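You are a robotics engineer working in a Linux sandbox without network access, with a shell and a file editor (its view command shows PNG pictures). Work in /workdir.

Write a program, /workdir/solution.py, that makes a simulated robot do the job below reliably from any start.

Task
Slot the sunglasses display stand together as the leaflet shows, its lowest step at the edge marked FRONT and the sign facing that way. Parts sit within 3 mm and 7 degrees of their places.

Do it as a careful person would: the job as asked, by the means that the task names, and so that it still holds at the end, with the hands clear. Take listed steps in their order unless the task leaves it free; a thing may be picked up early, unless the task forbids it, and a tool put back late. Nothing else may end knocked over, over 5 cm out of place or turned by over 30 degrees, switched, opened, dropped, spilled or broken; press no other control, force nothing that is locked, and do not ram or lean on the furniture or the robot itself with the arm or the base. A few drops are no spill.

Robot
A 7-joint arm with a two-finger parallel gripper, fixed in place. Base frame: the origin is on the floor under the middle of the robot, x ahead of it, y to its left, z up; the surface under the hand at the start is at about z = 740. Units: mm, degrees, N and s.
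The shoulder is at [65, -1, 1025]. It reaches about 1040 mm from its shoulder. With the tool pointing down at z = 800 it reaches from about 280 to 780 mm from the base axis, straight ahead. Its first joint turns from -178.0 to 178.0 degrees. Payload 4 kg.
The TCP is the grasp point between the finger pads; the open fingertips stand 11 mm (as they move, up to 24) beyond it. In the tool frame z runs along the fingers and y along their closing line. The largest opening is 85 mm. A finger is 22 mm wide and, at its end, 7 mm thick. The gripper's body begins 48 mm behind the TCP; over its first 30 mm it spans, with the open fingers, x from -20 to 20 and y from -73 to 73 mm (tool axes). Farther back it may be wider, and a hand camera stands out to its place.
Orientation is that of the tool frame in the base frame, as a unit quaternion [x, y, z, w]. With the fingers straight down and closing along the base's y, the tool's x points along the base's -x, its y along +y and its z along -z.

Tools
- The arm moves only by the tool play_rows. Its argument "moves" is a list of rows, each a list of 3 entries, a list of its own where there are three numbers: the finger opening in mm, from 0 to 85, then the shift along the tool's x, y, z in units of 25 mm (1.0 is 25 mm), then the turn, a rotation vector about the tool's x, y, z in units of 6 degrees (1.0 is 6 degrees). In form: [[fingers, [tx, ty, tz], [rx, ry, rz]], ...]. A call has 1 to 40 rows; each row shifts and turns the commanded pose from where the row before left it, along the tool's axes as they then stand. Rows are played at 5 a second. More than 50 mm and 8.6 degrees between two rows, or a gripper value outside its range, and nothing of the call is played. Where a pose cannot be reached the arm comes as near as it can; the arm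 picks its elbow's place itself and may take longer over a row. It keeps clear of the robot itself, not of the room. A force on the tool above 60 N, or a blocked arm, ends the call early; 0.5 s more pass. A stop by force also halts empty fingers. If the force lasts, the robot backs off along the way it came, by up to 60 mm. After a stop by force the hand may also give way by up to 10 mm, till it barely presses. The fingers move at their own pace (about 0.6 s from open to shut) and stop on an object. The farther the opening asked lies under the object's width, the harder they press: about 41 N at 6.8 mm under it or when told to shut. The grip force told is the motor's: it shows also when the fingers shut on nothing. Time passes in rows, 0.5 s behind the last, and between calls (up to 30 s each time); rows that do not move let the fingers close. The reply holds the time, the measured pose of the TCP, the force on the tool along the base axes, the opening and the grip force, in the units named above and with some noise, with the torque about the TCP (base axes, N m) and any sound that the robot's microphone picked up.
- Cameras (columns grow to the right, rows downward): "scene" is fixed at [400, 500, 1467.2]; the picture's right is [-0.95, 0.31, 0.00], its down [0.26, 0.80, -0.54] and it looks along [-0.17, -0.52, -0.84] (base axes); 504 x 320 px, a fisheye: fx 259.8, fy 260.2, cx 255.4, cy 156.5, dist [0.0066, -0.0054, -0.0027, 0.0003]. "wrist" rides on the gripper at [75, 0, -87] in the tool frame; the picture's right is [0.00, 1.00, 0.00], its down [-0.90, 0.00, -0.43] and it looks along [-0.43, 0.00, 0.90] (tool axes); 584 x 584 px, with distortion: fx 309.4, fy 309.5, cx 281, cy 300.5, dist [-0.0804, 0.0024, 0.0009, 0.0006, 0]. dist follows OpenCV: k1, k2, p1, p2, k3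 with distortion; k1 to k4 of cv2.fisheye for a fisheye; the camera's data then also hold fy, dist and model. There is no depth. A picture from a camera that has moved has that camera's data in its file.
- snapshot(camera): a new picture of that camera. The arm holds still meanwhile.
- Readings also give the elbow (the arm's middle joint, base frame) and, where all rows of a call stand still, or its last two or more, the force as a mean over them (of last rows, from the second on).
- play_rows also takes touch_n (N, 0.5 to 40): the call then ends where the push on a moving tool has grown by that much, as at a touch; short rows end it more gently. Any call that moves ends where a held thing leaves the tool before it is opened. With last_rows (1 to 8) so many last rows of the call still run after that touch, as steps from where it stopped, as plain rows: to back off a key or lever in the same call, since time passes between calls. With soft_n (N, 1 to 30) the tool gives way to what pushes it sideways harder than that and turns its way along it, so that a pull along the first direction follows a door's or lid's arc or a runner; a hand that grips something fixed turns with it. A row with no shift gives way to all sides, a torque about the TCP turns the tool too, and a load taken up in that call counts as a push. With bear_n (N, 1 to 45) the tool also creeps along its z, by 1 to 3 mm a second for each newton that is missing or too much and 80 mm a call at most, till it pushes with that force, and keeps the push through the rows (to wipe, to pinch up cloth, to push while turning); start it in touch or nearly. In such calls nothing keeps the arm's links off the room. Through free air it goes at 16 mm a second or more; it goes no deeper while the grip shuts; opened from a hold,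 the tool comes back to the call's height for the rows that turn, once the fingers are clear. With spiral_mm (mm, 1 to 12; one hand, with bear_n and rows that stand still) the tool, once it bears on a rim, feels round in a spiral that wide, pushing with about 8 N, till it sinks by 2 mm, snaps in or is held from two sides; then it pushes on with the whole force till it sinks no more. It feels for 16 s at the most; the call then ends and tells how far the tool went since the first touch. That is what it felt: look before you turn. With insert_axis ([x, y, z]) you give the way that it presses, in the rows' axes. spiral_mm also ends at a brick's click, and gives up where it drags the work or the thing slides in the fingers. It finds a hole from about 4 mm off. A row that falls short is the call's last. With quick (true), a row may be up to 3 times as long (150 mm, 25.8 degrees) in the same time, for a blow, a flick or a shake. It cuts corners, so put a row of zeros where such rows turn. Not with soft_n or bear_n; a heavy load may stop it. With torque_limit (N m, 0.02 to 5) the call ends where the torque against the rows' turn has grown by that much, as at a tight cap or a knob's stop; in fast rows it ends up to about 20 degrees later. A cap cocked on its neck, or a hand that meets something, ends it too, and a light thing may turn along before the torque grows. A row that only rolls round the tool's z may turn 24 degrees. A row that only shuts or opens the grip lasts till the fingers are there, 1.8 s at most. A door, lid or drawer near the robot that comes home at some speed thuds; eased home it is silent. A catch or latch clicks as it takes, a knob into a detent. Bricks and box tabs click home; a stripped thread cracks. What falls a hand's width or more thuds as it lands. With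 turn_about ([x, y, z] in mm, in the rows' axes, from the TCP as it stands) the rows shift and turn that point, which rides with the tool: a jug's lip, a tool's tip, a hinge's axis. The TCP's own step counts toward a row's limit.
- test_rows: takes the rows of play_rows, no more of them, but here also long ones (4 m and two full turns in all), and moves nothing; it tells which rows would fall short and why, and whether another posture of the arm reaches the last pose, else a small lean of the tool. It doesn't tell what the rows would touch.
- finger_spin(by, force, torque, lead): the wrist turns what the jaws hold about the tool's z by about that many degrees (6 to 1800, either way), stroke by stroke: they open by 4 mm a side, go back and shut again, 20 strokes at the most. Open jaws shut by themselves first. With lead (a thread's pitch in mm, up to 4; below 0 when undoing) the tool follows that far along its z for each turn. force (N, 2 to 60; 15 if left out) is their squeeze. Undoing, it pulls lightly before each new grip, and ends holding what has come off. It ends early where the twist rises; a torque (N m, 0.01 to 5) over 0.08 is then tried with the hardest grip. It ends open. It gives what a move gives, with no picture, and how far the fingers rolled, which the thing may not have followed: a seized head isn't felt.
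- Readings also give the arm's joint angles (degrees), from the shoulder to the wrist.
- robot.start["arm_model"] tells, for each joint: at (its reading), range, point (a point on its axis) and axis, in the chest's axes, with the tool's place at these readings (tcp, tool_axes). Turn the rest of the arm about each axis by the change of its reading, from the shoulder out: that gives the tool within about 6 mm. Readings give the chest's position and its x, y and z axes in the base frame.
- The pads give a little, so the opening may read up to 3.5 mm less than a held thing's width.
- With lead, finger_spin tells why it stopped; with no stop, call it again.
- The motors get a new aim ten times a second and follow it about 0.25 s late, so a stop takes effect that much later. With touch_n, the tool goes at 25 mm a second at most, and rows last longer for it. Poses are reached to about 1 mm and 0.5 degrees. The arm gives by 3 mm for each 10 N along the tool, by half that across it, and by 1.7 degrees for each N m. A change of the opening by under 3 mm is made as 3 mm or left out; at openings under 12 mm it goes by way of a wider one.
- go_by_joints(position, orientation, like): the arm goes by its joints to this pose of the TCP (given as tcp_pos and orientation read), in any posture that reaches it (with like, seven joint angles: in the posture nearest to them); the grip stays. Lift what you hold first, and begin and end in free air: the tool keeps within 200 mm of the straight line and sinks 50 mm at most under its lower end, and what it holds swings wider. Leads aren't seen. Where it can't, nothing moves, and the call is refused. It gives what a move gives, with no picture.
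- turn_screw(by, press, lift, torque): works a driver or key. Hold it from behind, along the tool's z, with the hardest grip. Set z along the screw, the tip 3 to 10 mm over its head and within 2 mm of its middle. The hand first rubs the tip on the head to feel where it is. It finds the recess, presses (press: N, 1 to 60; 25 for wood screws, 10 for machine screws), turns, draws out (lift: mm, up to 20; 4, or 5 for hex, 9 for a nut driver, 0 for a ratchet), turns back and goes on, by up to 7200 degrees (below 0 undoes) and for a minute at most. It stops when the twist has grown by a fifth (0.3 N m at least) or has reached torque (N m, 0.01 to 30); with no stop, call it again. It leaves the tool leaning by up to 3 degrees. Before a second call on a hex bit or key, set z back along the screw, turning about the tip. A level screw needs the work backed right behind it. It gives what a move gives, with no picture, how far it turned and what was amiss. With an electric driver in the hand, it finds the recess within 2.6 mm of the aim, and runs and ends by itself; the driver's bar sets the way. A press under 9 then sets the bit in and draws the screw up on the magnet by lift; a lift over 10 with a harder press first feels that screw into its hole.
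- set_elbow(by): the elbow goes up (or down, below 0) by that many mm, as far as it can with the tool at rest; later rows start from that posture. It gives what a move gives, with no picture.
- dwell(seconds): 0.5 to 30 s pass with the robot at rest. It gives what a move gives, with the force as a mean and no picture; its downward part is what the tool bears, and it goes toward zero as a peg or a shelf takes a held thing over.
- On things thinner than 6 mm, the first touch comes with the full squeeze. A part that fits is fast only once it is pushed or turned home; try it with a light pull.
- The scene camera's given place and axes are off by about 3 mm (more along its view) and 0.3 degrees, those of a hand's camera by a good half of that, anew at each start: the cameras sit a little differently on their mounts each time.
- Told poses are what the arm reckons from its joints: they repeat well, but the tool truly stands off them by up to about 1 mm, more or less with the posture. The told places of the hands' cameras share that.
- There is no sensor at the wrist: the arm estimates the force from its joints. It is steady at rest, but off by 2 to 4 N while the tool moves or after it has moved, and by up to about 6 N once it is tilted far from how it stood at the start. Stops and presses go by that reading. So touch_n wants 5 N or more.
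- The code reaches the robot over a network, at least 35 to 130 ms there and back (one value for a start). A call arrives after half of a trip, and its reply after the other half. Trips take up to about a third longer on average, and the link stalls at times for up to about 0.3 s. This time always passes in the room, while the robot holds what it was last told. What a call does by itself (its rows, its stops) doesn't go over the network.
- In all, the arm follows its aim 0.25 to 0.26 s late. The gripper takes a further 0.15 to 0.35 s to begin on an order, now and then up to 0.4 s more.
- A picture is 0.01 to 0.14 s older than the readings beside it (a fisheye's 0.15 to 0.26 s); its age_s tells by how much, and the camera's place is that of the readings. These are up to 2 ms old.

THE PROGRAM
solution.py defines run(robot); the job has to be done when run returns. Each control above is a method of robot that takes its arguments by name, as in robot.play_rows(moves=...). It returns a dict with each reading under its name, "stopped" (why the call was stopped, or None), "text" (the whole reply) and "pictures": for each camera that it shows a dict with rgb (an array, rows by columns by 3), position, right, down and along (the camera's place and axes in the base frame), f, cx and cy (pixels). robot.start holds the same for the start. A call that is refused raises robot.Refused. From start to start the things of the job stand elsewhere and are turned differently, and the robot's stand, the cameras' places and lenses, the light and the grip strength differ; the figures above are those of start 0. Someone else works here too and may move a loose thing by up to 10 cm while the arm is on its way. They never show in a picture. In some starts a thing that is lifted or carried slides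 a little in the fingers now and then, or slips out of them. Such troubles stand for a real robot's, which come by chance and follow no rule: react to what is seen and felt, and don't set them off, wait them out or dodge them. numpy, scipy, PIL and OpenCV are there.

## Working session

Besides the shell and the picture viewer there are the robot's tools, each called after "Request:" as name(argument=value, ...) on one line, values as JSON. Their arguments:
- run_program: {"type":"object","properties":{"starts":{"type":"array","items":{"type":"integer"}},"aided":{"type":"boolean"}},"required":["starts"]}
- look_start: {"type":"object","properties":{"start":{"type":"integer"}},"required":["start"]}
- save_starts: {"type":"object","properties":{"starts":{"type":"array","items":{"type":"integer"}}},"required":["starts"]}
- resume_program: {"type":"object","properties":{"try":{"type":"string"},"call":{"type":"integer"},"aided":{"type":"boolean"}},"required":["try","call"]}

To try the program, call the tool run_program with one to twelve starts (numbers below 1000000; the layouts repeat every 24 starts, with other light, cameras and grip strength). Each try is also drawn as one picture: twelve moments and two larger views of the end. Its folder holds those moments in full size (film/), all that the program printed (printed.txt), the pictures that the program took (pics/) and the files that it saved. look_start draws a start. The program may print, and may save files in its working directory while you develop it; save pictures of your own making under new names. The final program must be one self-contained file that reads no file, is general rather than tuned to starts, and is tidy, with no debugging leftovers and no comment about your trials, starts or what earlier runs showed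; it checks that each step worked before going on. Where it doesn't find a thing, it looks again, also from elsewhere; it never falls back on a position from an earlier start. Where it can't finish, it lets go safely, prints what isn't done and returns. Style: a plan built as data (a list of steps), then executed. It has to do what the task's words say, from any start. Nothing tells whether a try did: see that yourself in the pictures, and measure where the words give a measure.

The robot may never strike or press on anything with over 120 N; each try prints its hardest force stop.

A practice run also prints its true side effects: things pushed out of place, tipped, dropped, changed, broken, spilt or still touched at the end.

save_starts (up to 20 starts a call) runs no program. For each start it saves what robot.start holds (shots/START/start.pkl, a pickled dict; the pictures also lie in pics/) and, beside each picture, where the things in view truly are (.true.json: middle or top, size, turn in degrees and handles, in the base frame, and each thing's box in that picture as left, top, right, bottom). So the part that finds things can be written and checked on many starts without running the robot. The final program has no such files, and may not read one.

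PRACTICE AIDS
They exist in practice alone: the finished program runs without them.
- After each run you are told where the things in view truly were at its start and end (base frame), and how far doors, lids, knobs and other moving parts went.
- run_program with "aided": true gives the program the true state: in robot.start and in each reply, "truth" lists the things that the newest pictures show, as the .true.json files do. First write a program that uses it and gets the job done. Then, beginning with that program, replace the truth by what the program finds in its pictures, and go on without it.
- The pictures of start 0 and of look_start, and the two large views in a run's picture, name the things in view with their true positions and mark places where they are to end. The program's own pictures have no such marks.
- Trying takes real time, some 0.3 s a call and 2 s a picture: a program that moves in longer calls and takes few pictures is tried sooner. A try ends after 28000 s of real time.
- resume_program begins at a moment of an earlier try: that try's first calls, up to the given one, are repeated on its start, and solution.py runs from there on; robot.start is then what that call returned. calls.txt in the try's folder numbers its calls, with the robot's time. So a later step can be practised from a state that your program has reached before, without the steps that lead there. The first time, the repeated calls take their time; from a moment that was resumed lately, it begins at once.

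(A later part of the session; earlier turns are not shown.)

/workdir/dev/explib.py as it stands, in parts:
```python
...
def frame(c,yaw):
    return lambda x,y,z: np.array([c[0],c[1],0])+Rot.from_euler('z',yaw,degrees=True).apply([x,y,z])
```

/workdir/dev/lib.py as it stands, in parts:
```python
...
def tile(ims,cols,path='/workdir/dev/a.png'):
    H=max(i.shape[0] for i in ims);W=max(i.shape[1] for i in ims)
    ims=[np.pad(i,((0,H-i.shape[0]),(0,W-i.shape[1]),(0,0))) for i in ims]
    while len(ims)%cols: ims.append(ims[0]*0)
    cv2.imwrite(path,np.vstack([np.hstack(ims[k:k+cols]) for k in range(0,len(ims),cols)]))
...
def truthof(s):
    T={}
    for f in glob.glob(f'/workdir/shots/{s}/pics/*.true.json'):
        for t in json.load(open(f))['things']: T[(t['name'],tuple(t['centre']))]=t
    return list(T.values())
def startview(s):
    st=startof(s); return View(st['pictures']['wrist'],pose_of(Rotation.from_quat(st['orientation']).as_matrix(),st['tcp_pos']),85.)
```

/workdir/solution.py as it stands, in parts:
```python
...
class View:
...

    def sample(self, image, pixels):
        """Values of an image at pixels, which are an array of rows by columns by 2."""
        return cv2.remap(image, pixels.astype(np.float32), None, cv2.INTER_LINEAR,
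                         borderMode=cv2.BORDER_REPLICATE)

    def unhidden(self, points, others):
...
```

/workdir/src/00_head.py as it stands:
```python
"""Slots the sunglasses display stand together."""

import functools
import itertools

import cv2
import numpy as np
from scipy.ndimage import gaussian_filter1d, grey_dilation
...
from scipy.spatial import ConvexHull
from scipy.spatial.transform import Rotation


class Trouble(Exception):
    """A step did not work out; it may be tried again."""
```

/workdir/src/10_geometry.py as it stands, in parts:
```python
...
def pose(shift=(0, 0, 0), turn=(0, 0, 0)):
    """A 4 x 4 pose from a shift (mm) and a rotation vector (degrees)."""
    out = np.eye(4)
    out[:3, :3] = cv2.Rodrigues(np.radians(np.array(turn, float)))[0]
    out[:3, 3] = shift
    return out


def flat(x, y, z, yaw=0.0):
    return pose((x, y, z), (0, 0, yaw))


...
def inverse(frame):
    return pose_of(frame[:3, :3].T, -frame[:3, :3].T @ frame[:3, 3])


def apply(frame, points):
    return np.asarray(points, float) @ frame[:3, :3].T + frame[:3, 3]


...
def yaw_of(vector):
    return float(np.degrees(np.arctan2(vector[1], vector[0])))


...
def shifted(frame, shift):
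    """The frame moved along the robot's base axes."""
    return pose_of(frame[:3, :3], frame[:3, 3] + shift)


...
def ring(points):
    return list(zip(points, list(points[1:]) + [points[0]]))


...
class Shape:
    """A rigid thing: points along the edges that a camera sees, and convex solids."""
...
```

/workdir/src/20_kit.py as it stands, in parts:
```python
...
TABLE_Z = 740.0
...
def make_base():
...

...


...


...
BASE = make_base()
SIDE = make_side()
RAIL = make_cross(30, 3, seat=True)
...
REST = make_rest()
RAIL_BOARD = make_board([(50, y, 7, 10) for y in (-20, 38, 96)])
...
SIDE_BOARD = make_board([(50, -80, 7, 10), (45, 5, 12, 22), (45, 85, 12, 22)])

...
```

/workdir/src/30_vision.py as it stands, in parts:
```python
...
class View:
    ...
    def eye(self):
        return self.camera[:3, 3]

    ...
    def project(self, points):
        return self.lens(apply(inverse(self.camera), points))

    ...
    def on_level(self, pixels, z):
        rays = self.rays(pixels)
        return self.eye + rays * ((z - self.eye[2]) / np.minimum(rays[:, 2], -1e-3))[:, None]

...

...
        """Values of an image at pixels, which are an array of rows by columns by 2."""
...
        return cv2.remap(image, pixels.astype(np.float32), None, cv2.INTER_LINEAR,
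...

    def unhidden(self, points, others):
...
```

```bash
cd /workdir; cat > src/35_finding.py <<'E'
# ---------------------------------------------------------------- finding things by colour

# Ranges of log(red / green), log(green / blue) and log(green), each against the table's colour.
COLOURS = {
    "table": ((-0.13, 0.05), (-0.08, 0.12), (-0.9, 0.3)),
    "brown": ((0.2, 0.62), (-0.1, 0.25), (-1.4, -0.12)),
    "wood": ((0.1, 0.45), (0.09, 0.4), (-0.3, 2)),
    "white": ((0.03, 0.2), (-0.2, 0.06), (0.08, 2)),
    "teal": ((-2, -0.17), (-0.22, 0.3), (-3, -0.15)),
    "black": ((-0.1, 0.3), (-0.3, 0.2), (-4, -0.75)),
    "red": ((0.68, 4), (-0.4, 0.7), (-3, 0.3)),
    "yellow": ((0.0, 0.65), (0.52, 5), (-1.2, 2)),
    "blue": ((-3, 0.05), (-3, -0.33), (-2, 0.4)),
}
CELL = 4.0


class Palette:
    """Tells colours apart in any light, by comparing them with the green table."""

    def __init__(self, view):
        red, green, blue = view.rgb.reshape(-1, 3).T
        table = (green > 1.03 * red) & (green > 1.03 * blue) & (green > 60) & (red > 0.7 * green)
        if table.mean() < 0.03:
            raise Trouble("the table is not in view")
        self.table = np.median(view.rgb.reshape(-1, 3)[table], axis=0)

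    @functools.lru_cache(16)
    def tones(self, view):
        light = np.log((cv2.GaussianBlur(view.rgb, (0, 0), 0.7) + 4) / (self.table + 4))
        return cv2.merge([light[..., 0] - light[..., 1], light[..., 1] - light[..., 2], light[..., 1]])

    def mask(self, view, *colours):
        found = [cv2.inRange(self.tones(view), *np.array(COLOURS[c], float).T.copy()) for c in colours]
        return np.max(found, axis=0).astype(np.float32) / 255

    def share(self, views, colour, points):
        """How many of the points show the colour, in the view where most do."""
        return max(view.sample(self.mask(view, colour), view.project(points)[None], 0).mean()
                   for view in views)

    def chart(self, views, colour, z):
        """Points of a level, and how much each shows the colour (1) or the bare table (-1)."""
        x, y = np.meshgrid(np.arange(-400, 1100, CELL), np.arange(-900, 1100, CELL))
        points = np.dstack([x, y, np.full(x.shape, z)])
        votes = np.array([view.sample(self.mask(view, colour) - self.mask(view, "table"),
                                      view.project(points), 0) for view in views])
        return points, (votes.sum(0) / np.maximum(np.abs(votes).sum(0), 1)).astype(np.float32)


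def find_patches(palette, views, colour, z, inner, outer, yaws, count=1):
    """The best places for a rectangle of a colour within a rectangle of bare table.

    The rectangles are given as their ranges of x and y.
    """
    points, chart = palette.chart(views, colour, z)
    half = int(np.hypot(*np.abs(outer).max(1)) / CELL) + 1
    cells = np.dstack(np.meshgrid(*[np.arange(-half, half + 1) * CELL] * 2))
    scores = []
    for yaw in yaws:
        local = cells @ flat(0, 0, 0, yaw)[:2, :2]
        core, whole = (((local > low) & (local < high)).all(-1)
                       for low, high in (np.transpose(inner), np.transpose(outer)))
        kernel = core / core.sum() - (whole & ~core) / (whole & ~core).sum()
        scores.append(cv2.filter2D(chart, -1, kernel, borderType=cv2.BORDER_CONSTANT))
    scores, places = np.array(scores), []
    for _ in range(count):
        turn, row, column = np.unravel_index(scores.argmax(), scores.shape)
        if scores[turn, row, column] > 0.85:
            places.append(flat(*points[row, column, :2], TABLE_Z, yaws[turn]))
        scores[:, np.linalg.norm(points - points[row, column], axis=2) < 250] = 0
    return places


def table_extent(palette, views, frame):
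    """The lowest and highest x and y of the table that the views show, in the given frame."""
    points, chart = palette.chart(views, "table", TABLE_Z)
    chart = np.max([view.sample(palette.mask(view, "table"), view.project(points), 0) for view in views], 0)
    bare = cv2.morphologyEx((chart > 0.5).astype(np.uint8), cv2.MORPH_OPEN, np.ones((7, 7)))
    _, labels, stats, _ = cv2.connectedComponentsWithStats(bare)
    large = 1 + np.flatnonzero(stats[1:, cv2.CC_STAT_AREA] > 0.1 * stats[1:, cv2.CC_STAT_AREA].max())
    local = apply(inverse(frame), points[np.isin(labels, large)])[:, :2]
    return np.percentile(local, (0.1, 99.9), axis=0)


class Blob:
    """A patch of one colour in a view, against which a convex outline can be tried."""

    def __init__(self, palette, view, pixels):
        self.view, self.area, self.centre = view, len(pixels), pixels.mean(0)
        pad = int(np.sqrt(self.area)) + 8
        self.corner = np.maximum(pixels.min(0) - pad, 0)
        right, bottom = pixels.max(0) + pad
        self.worth = -palette.mask(view, "table", "wood", "white")[self.corner[1]:bottom, self.corner[0]:right]
        self.worth[tuple((pixels - self.corner).T[::-1])] = 1.0

    def outline(self, corners):
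        return cv2.convexHull(self.view.project(corners).astype(np.float32))[:, 0]

    def score(self, corners):
        """1 where the outline of these corners covers the blob and no background."""
        inside = np.zeros(self.worth.shape, np.uint8)
        cv2.fillConvexPoly(inside, np.rint((self.outline(corners) - self.corner) * 16).astype(np.int32),
                           1, shift=4)
        return (self.worth[inside > 0].sum() - 0.15 * inside.sum()) / (0.85 * self.area)


def find_blob(palette, view, colour, size, allowed):
    """The patch of a colour that suits a thing of this size (square mm) at an allowed place."""
    mask = cv2.morphologyEx(palette.mask(view, colour).astype(np.uint8), cv2.MORPH_OPEN, np.ones((3, 3)))
    count, labels, stats, centres = cv2.connectedComponentsWithStats(cv2.dilate(mask, np.ones((5, 5))))
    for label in sorted(range(1, count), key=lambda k: -stats[k, cv2.CC_STAT_AREA])[:12]:
        point = view.on_level(centres[label], TABLE_Z + 18)[0]
        pixels = np.argwhere((labels == label) & (mask > 0))[:, ::-1]
        area = len(pixels) * (apply(inverse(view.camera), point)[2] / view.focal[0]) ** 2
        if 0.2 * size < area < 2.5 * size and allowed(point):
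            return Blob(palette, view, pixels)
    return None


def silhouette_places(blobs, shape, stances, levels):
    """Places of a convex thing whose outline fits the blobs, as (score, pose), the best first."""
    lead = max(blobs, key=lambda blob: blob.area)

    def score(place):
        corners = apply(place, shape.corners)
        return np.mean([blob.score(corners) for blob in blobs])

    def centred(stance, level, yaw):
        z = level + apply(stance, shape.corners)[:, 2].mean()
        target = lead.view.on_level(lead.centre, z)[0]
        place = flat(*target[:2], level, yaw) @ stance
        moments = cv2.moments(lead.outline(apply(place, shape.corners)))
        seen = np.array([moments["m10"], moments["m01"]]) / max(moments["m00"], 1e-6)
        return shifted(place, target - lead.view.on_level(seen, z)[0])

    def polished(place):
        best = score(place)
        for size in (4.0, 4.0, 2.0, 2.0, 1.0, 1.0):
            middle = pose(apply(place, shape.middle))
            for step in size * np.vstack([np.eye(3), -np.eye(3)]):
                tried = middle @ flat(step[0], step[1], 0, 2.5 * step[2]) @ inverse(middle) @ place
                if (value := score(tried)) > best:
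                    best, place = value, tried
        return best, place

    found = []
    for stance, level in itertools.product(stances, levels):
        places = [centred(stance, level, yaw) for yaw in range(0, 360, 15)]
        values = np.array([score(place) for place in places])
        peaks = np.flatnonzero((values >= np.roll(values, 1)) & (values >= np.roll(values, -1)))
        found += [polished(places[k]) for k in sorted(peaks, key=lambda k: -values[k])[:3]]
    return sorted(found, key=lambda item: -item[0])
E
python3 - <<'E'
import re
p='/workdir/src/30_vision.py'; s=open(p).read()
s=s.replace('''    def sample(self, image, pixels):
        """Values of an image at pixels, which are an array of rows by columns by 2."""
        return cv2.remap(image, pixels.astype(np.float32), None, cv2.INTER_LINEAR,
                         borderMode=cv2.BORDER_REPLICATE)
''','''    def sample(self, image, pixels, beyond=None):
        """Values of an image at pixels, which are an array of rows by columns by 2."""
        border = cv2.BORDER_REPLICATE if beyond is None else cv2.BORDER_CONSTANT
        return cv2.remap(image, pixels.astype(np.float32), None, cv2.INTER_LINEAR,
                         borderMode=border, borderValue=beyond or 0)
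''')
open(p,'w').write(s)
p='/workdir/src/40_arm.py'; s=open(p).read()
s=s.replace('''class Trouble(Exception):
    """A step did not work out; it may be tried again."""


''','')
open(p,'w').write(s)
p='/workdir/src/00_head.py'; s=open(p).read()
s=s.replace("from scipy.spatial import ConvexHull","from scipy.sparse.csgraph import dijkstra\nfrom scipy.spatial import ConvexHull")
s=s.rstrip()+'''


class Trouble(Exception):
    """A step did not work out; it may be tried again."""


'''
open(p,'w').write(s)
p='/workdir/src/20_kit.py'; s=open(p).read()
s=s.replace('''BASE = make_base()
''','''def make_leaflet():
    """A folded sheet that stands like a tent; its frame lies in the middle of its front foot."""
    front = ring([(-210, 0, 0), (210, 0, 0), (210, 96, 265), (-210, 96, 265)])
    tent = [(x, y, z) for x in (-214, 214) for y, z in ((-2, 0), (92, 268), (100, 268), (195, 0))]
    return Shape(front, [np.array(tent, float)], 8.0)


def stance(shape, turn):
    """The pose in which a shape, so turned, rests on a level with its middle over the origin."""
    turned = pose(turn=turn)
    x, y, _ = apply(turned, shape.middle)
    return shifted(turned, (-x, -y, -apply(turned, shape.corners)[:, 2].min()))


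LEAFLET = make_leaflet()
BASE = make_base()
''')
s=s.replace('''SIDE_BOARD = make''','''REST_STANCES = [stance(REST, turn) for turn in ((0, 0, 0), (90, 0, 0), (0, 90, 0), (0, 109, 0))]
SIDE_BOARD = make''')
open(p,'w').write(s)
E
cat > dev/t.py <<'E'
from lib import *
ims=[]
for s in range(24):
    v=startview(s); T=truthof(s); pal=Palette(v); t0=time.time()
    b=find_patches(pal,[v],'brown',758,((-105,105),(-88,88)),((-125,125),(-108,108)),range(0,180,3))
    w=find_patches(pal,[v],'wood',752,((-125,125),(-125,125)),((-145,145),(-145,145)),range(0,90,3),2)
    line=f'{s} '
    def err(P,key,mod):
        c=[t for t in T if key in t['name']]
        if not c: return f'({P[0,3]:.0f},{P[1,3]:.0f},{yaw_of(P[:,0]):.0f})'
        t=min(c,key=lambda t:np.hypot(*(P[:2,3]-t['centre'][:2])))
        return f"{np.hypot(*(P[:2,3]-t['centre'][:2])):.0f}/{(yaw_of(P[:,0])-t['yaw']+mod/2)%mod-mod/2:.0f}"
    line+=' base '+' '.join(err(P,'display base',180) for P in b)+' | boards '+' '.join(err(P,'board',90) for P in w)
    if b:
        y=yaw_of(b[0][:,0]); y=y-180 if y>45 else y; F=flat(*b[0][:3,3],y)
        l=find_patches(pal,[v],'white',740,((-210,210),(0,24)),((-226,226),(-24,24)),np.arange(y-30,y+31,2))
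        line+=' | leaf '+' '.join(err(P@pose((0,96,0)),'leaflet',360) for P in l)+f' | table {table_extent(pal,[v],F).round().ravel()}'
    for c in ('red','yellow','blue'):
        bl=find_blob(pal,v,c,700,lambda p:True)
        t=[t for t in T if c in t['name']][0]
        if bl:
            sc,P=silhouette_places([bl],REST,REST_STANCES,[740 if t['centre'][2]<760 else 752])[0]
            line+=f" | {c[0]} {sc:.2f} {np.linalg.norm(apply(P,REST.middle)-t['centre']):.0f} t{np.degrees(np.arccos(P[2,2])):.0f}/{t['tilt']}"
    print(line,f'{time.time()-t0:.1f}s')
    if s%4==1:
        im=np.zeros((584,584,3),'u1')
        for c,k in dict(table=(90,140,90),brown=(40,70,130),wood=(150,210,240),white=(255,255,255),teal=(140,140,0),black=(60,60,60),red=(0,0,255),yellow=(0,255,255),blue=(255,60,0)).items(): im[pal.mask(v,c)>0]=k
        ims.append(cv2.resize(im,(400,400),interpolation=cv2.INTER_AREA))
tile(ims,3)
E
python3 dev/t.py
```

```text
0  base 8/0 | boards 6/-1 589/-28 | leaf (511,727,-55) | table [-537. -221.  314.  248.] | y 0.39 659 t0/109 1.0s
1  base 1/0 | boards 3/0 | leaf (734,609,-59) | table [-218. -223.  588.  447.] | r 0.80 2 t0/0 | y 0.95 9 t0/0 | b 0.89 2 t0/0 1.0s
2  base 1/0 | boards 4/0 | leaf (576,715,-39) | table [-167. -229.  600.  518.] | r 0.92 4 t0/0 | y 0.94 4 t0/0 | b 0.32 14 t109/0 1.1s
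3  base 4/0 | boards 5/1 | leaf (625,666,-43) | table [-328. -226.  594.  356.] | r 0.97 16 t90/0 | y 0.10 792 t109/109 | b 0.92 19 t90/0 1.0s
4  base 3/0 | boards 5/1 | leaf (548,639,-39) | table [-433. -226.  421.  546.] | r 0.96 1 t109/109 | y 0.67 12 t109/0 1.0s
5  base 1/0 | boards 2/0 | leaf 9/0 | table [-184. -226.  594.  498.] | r 0.95 5 t90/109 | y 0.90 2 t109/90 | b 0.93 2 t0/0 1.0s
6  base 7/0 | boards 3/0 | leaf  | table [-588. -223.  160.  401.] | y 0.94 1 t0/0 0.9s
7  base 3/0 | boards 3/2 | leaf 9/1 | table [-274. -229.  591.  554.] | r 0.95 0 t90/90 | y 0.92 2 t90/90 | b 0.96 1 t90/90 1.0s
8  base 6/0 | boards 7/0 | leaf (710,613,-59) | table [-206. -226.  591.  512.] | r 0.96 5 t109/109 | y 0.85 4 t0/0 | b 0.59 11 t109/0 0.9s
9  base (436,448,135) | boards (240,624,45) (596,228,45) | leaf  | table [-591. -223.  291.  484.] | r 0.95 21 t90/0 | y 0.77 1006 t90/0 | b 0.80 13 t109/0 1.0s
10  base 2/0 | boards 2/-2 | leaf (635,672,-41) | table [-263. -226.  594.  543.] | r 0.91 5 t0/0 | y 0.88 0 t0/0 | b 0.90 13 t109/0 1.0s
11  base 2/0 | boards 7/1 | leaf (622,557,-47) | table [-286. -226.  588.  529.] | r 0.80 2 t0/0 | y 0.94 5 t90/90 | b 0.85 3 t0/0 0.9s
12  base 4/0 | boards 634/-31 | leaf (569,670,-43) | table [-354. -226.  419.  436.] | y -0.30 690 t109/109 | b 0.93 6 t90/90 0.9s
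13  base  | boards 3/0 | r 0.85 1 t0/0 | y 0.91 1 t0/0 | b 0.96 2 t109/109 0.7s
14  base 4/0 | boards 1/-1 | leaf (669,634,-53) | table [-588. -226.  223.  501.] | r 0.86 33 t109/0 | y 0.48 604 t109/104 0.9s
15  base 3/0 | boards 5/-1 | leaf (941,-62,-31) | table [-546. -223.  204.  229.] | y 0.84 2 t109/90 | b 0.95 42 t109/0 0.8s
16  base 4/0 | boards 6/0 596/-18 | leaf (590,637,-47) | table [-312. -226.  597.  453.] | r 0.94 3 t109/109 | b 0.94 5 t90/90 0.8s
17  base (528,104,87) | boards 5/0 | leaf (838,274,-101) | table [-604. -256.  192.  493.] | r 0.56 4 t109/109 | y 0.84 1305 t109/109 0.9s
18  base (324,504,48) | boards 1/1 | leaf (969,185,-134) | table [-545. -115.  257.  587.] | r 0.87 3 t0/0 | y 0.66 14 t0/90 | b 0.75 7 t0/0 0.9s
19  base 1/0 | boards 2/-1 | leaf 8/1 | table [-198. -232.  597.  566.] | r 0.97 17 t109/0 | y 0.79 1 t90/109 | b 0.93 4 t0/0 0.9s
20  base (468,412,135) | boards 8/-1 | leaf  | table [-591. -221.  215.  523.] | y 0.96 2 t0/0 0.8s
21  base 1/0 | boards 1/0 | leaf (893,81,-104) | table [-372. -228.  592.  516.] | r 0.92 2 t0/0 | y 0.97 1 t109/109 | b 0.85 3 t0/0 0.9s
22  base 1/0 | boards 9/-1 | leaf 50/0 | table [-589. -228.  420.  356.] | r 0.94 1 t0/0 | y 0.97 2 t0/0 | b 0.95 21 t109/0 0.9s
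23  base 5/0 | boards 640/-27 6/0 | leaf (688,626,-27) | table [-393. -229.  333.  450.] | r 0.95 5 t90/90 | y 0.06 583 t109/0 0.9s
```

View /workdir/dev/a.png

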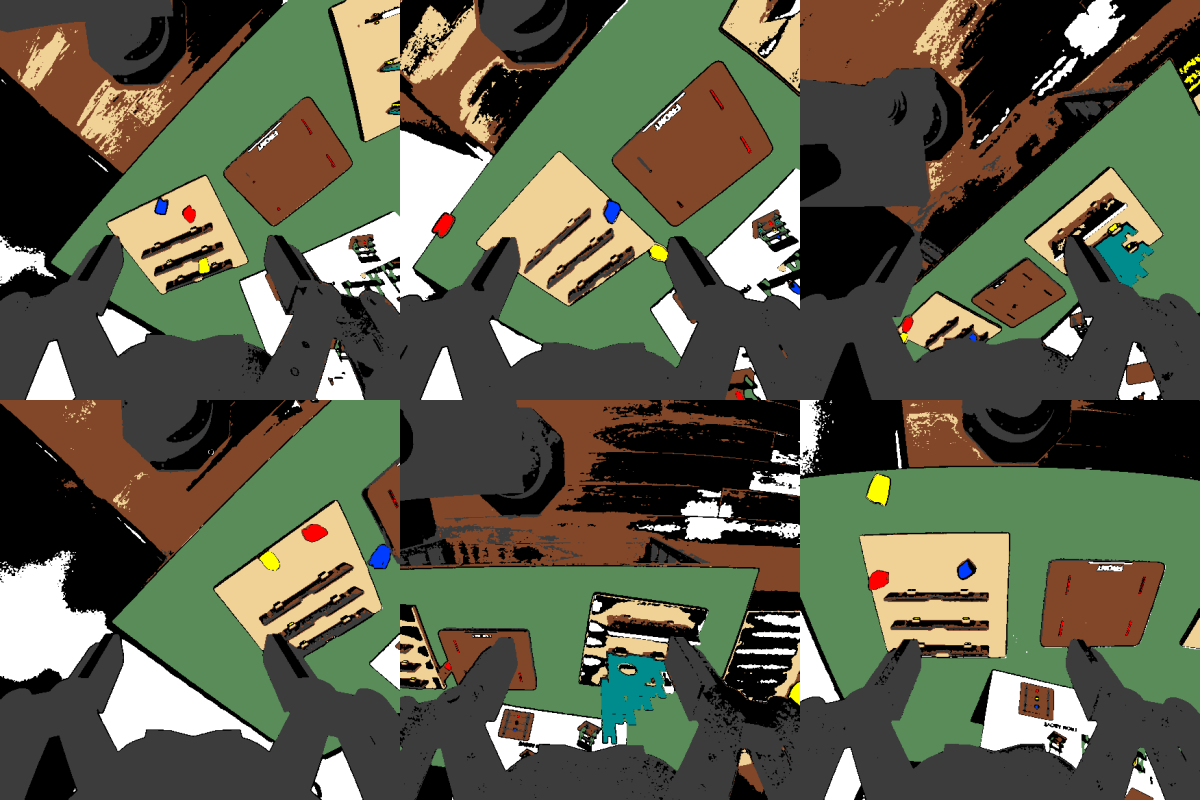

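```bash
cd /workdir; cat > dev/t.py <<'E'
from lib import *
ims=[]
for s in (2,21,1):
    v=startview(s); T=truthof(s); b=[t for t in T if t['name']=='display base'][0]; B=flat(*b['centre'][:2],0,b['yaw'])
    im=np.ascontiguousarray(v.rgb[...,::-1].astype('u1'))
    for x,c in ((460,(0,0,255)),(600,(0,255,0)),(650,(255,0,0))):
        for u in v.project(apply(B,[(x,y,0) for y in range(-1200,0,25)])): cv2.circle(im,tuple(int(k) for k in u),1,c,-1)
    ims.append(im[:400,:400])
    pal=Palette(v)
    for c in ('red','yellow'):
        m=pal.mask(v,c)>0; n,lab,st,ce=cv2.connectedComponentsWithStats(m.astype('u1'))
        for k in range(1,n):
            if st[k,4]>25: print(s,c,st[k,4],np.percentile(pal.tones(v)[lab==k],(10,50,90),axis=0).T.ravel())
tile(ims,3)
E
python3 dev/t.py; grep -i -m3 "wall\|stopped" runs/005_start2/printed.txt | cut -c1-300
```

```text
2 red 74 [ 0.72  0.85  0.95  0.27  0.43  0.56 -2.74 -2.52 -2.14]
2 red 39 [ 0.71  0.8   0.95  0.42  0.53  0.66 -2.65 -2.19 -1.88]
2 red 476 [ 0.75  1.12  1.32  0.05  0.19  0.34 -1.33 -1.1  -0.69]
2 yellow 586 [ 0.27  0.36  0.37  0.68  1.21  1.62 -0.23 -0.11  0.11]
21 red 569 [ 0.84  1.09  1.37  0.03  0.18  0.37 -1.11 -0.98 -0.64]
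21 red 39 [ 0.71  0.8   0.89  0.12  0.21  0.3  -2.66 -2.48 -2.17]
21 red 47 [ 0.7   0.86  1.02  0.18  0.29  0.45 -2.72 -2.46 -1.99]
21 red 47 [ 0.7   0.92  1.07  0.16  0.27  0.42 -2.87 -2.55 -1.99]
21 yellow 1032 [ 0.28  0.35  0.38  0.8   1.46  1.74 -0.41  0.01  0.08]
1 red 35 [ 0.74  0.8   0.87  0.22  0.28  0.33 -2.42 -2.25 -2.09]
1 red 36 [ 0.7   0.77  0.88  0.29  0.51  0.61 -2.41 -1.96 -1.76]
1 red 284 [ 0.74  1.01  1.26  0.04  0.21  0.45 -0.96 -0.86 -0.52]
1 yellow 277 [ 0.28  0.38  0.41  0.73  1.25  2.5  -0.81 -0.24  0.16]
move [499.8 207.8 830.2] -> [496.5, 224.5, 839.7] rot err [ 0.6   5.36 -0.42] stopped in row 3: the arm was blocked (upper arm on something outside); the commanded pose is now the measured one [-22.9, 78.6, -96.7, 109.5, 86.1, 76.6, 151.9] [-0.4, 0.3, -1.2] []
move [553.4 200.7 811.7] -> [496.5, 229.9, 834.3] rot err [ 0.81  5.22 -0.69] stopped in row 2: the arm was blocked (upper arm on something outside); the commanded pose is now the measured one [-22.6, 78.9, -95.9, 110.4, 87.7, 75.3, 150.8] [-0.5, -2.4, 0.0] []
move [435.2 209.5 812.9] -> [432.9, 209.5, 819.8] rot err [2.73 0.2  6.8 ] stopped in row 12: the arm was blocked; the commanded pose is now the measured one [-27.9, 73.0, -88.9, 116.7, 76.9, 63.5, 175.6] [-2.0, 1.1, -1.9] []
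```

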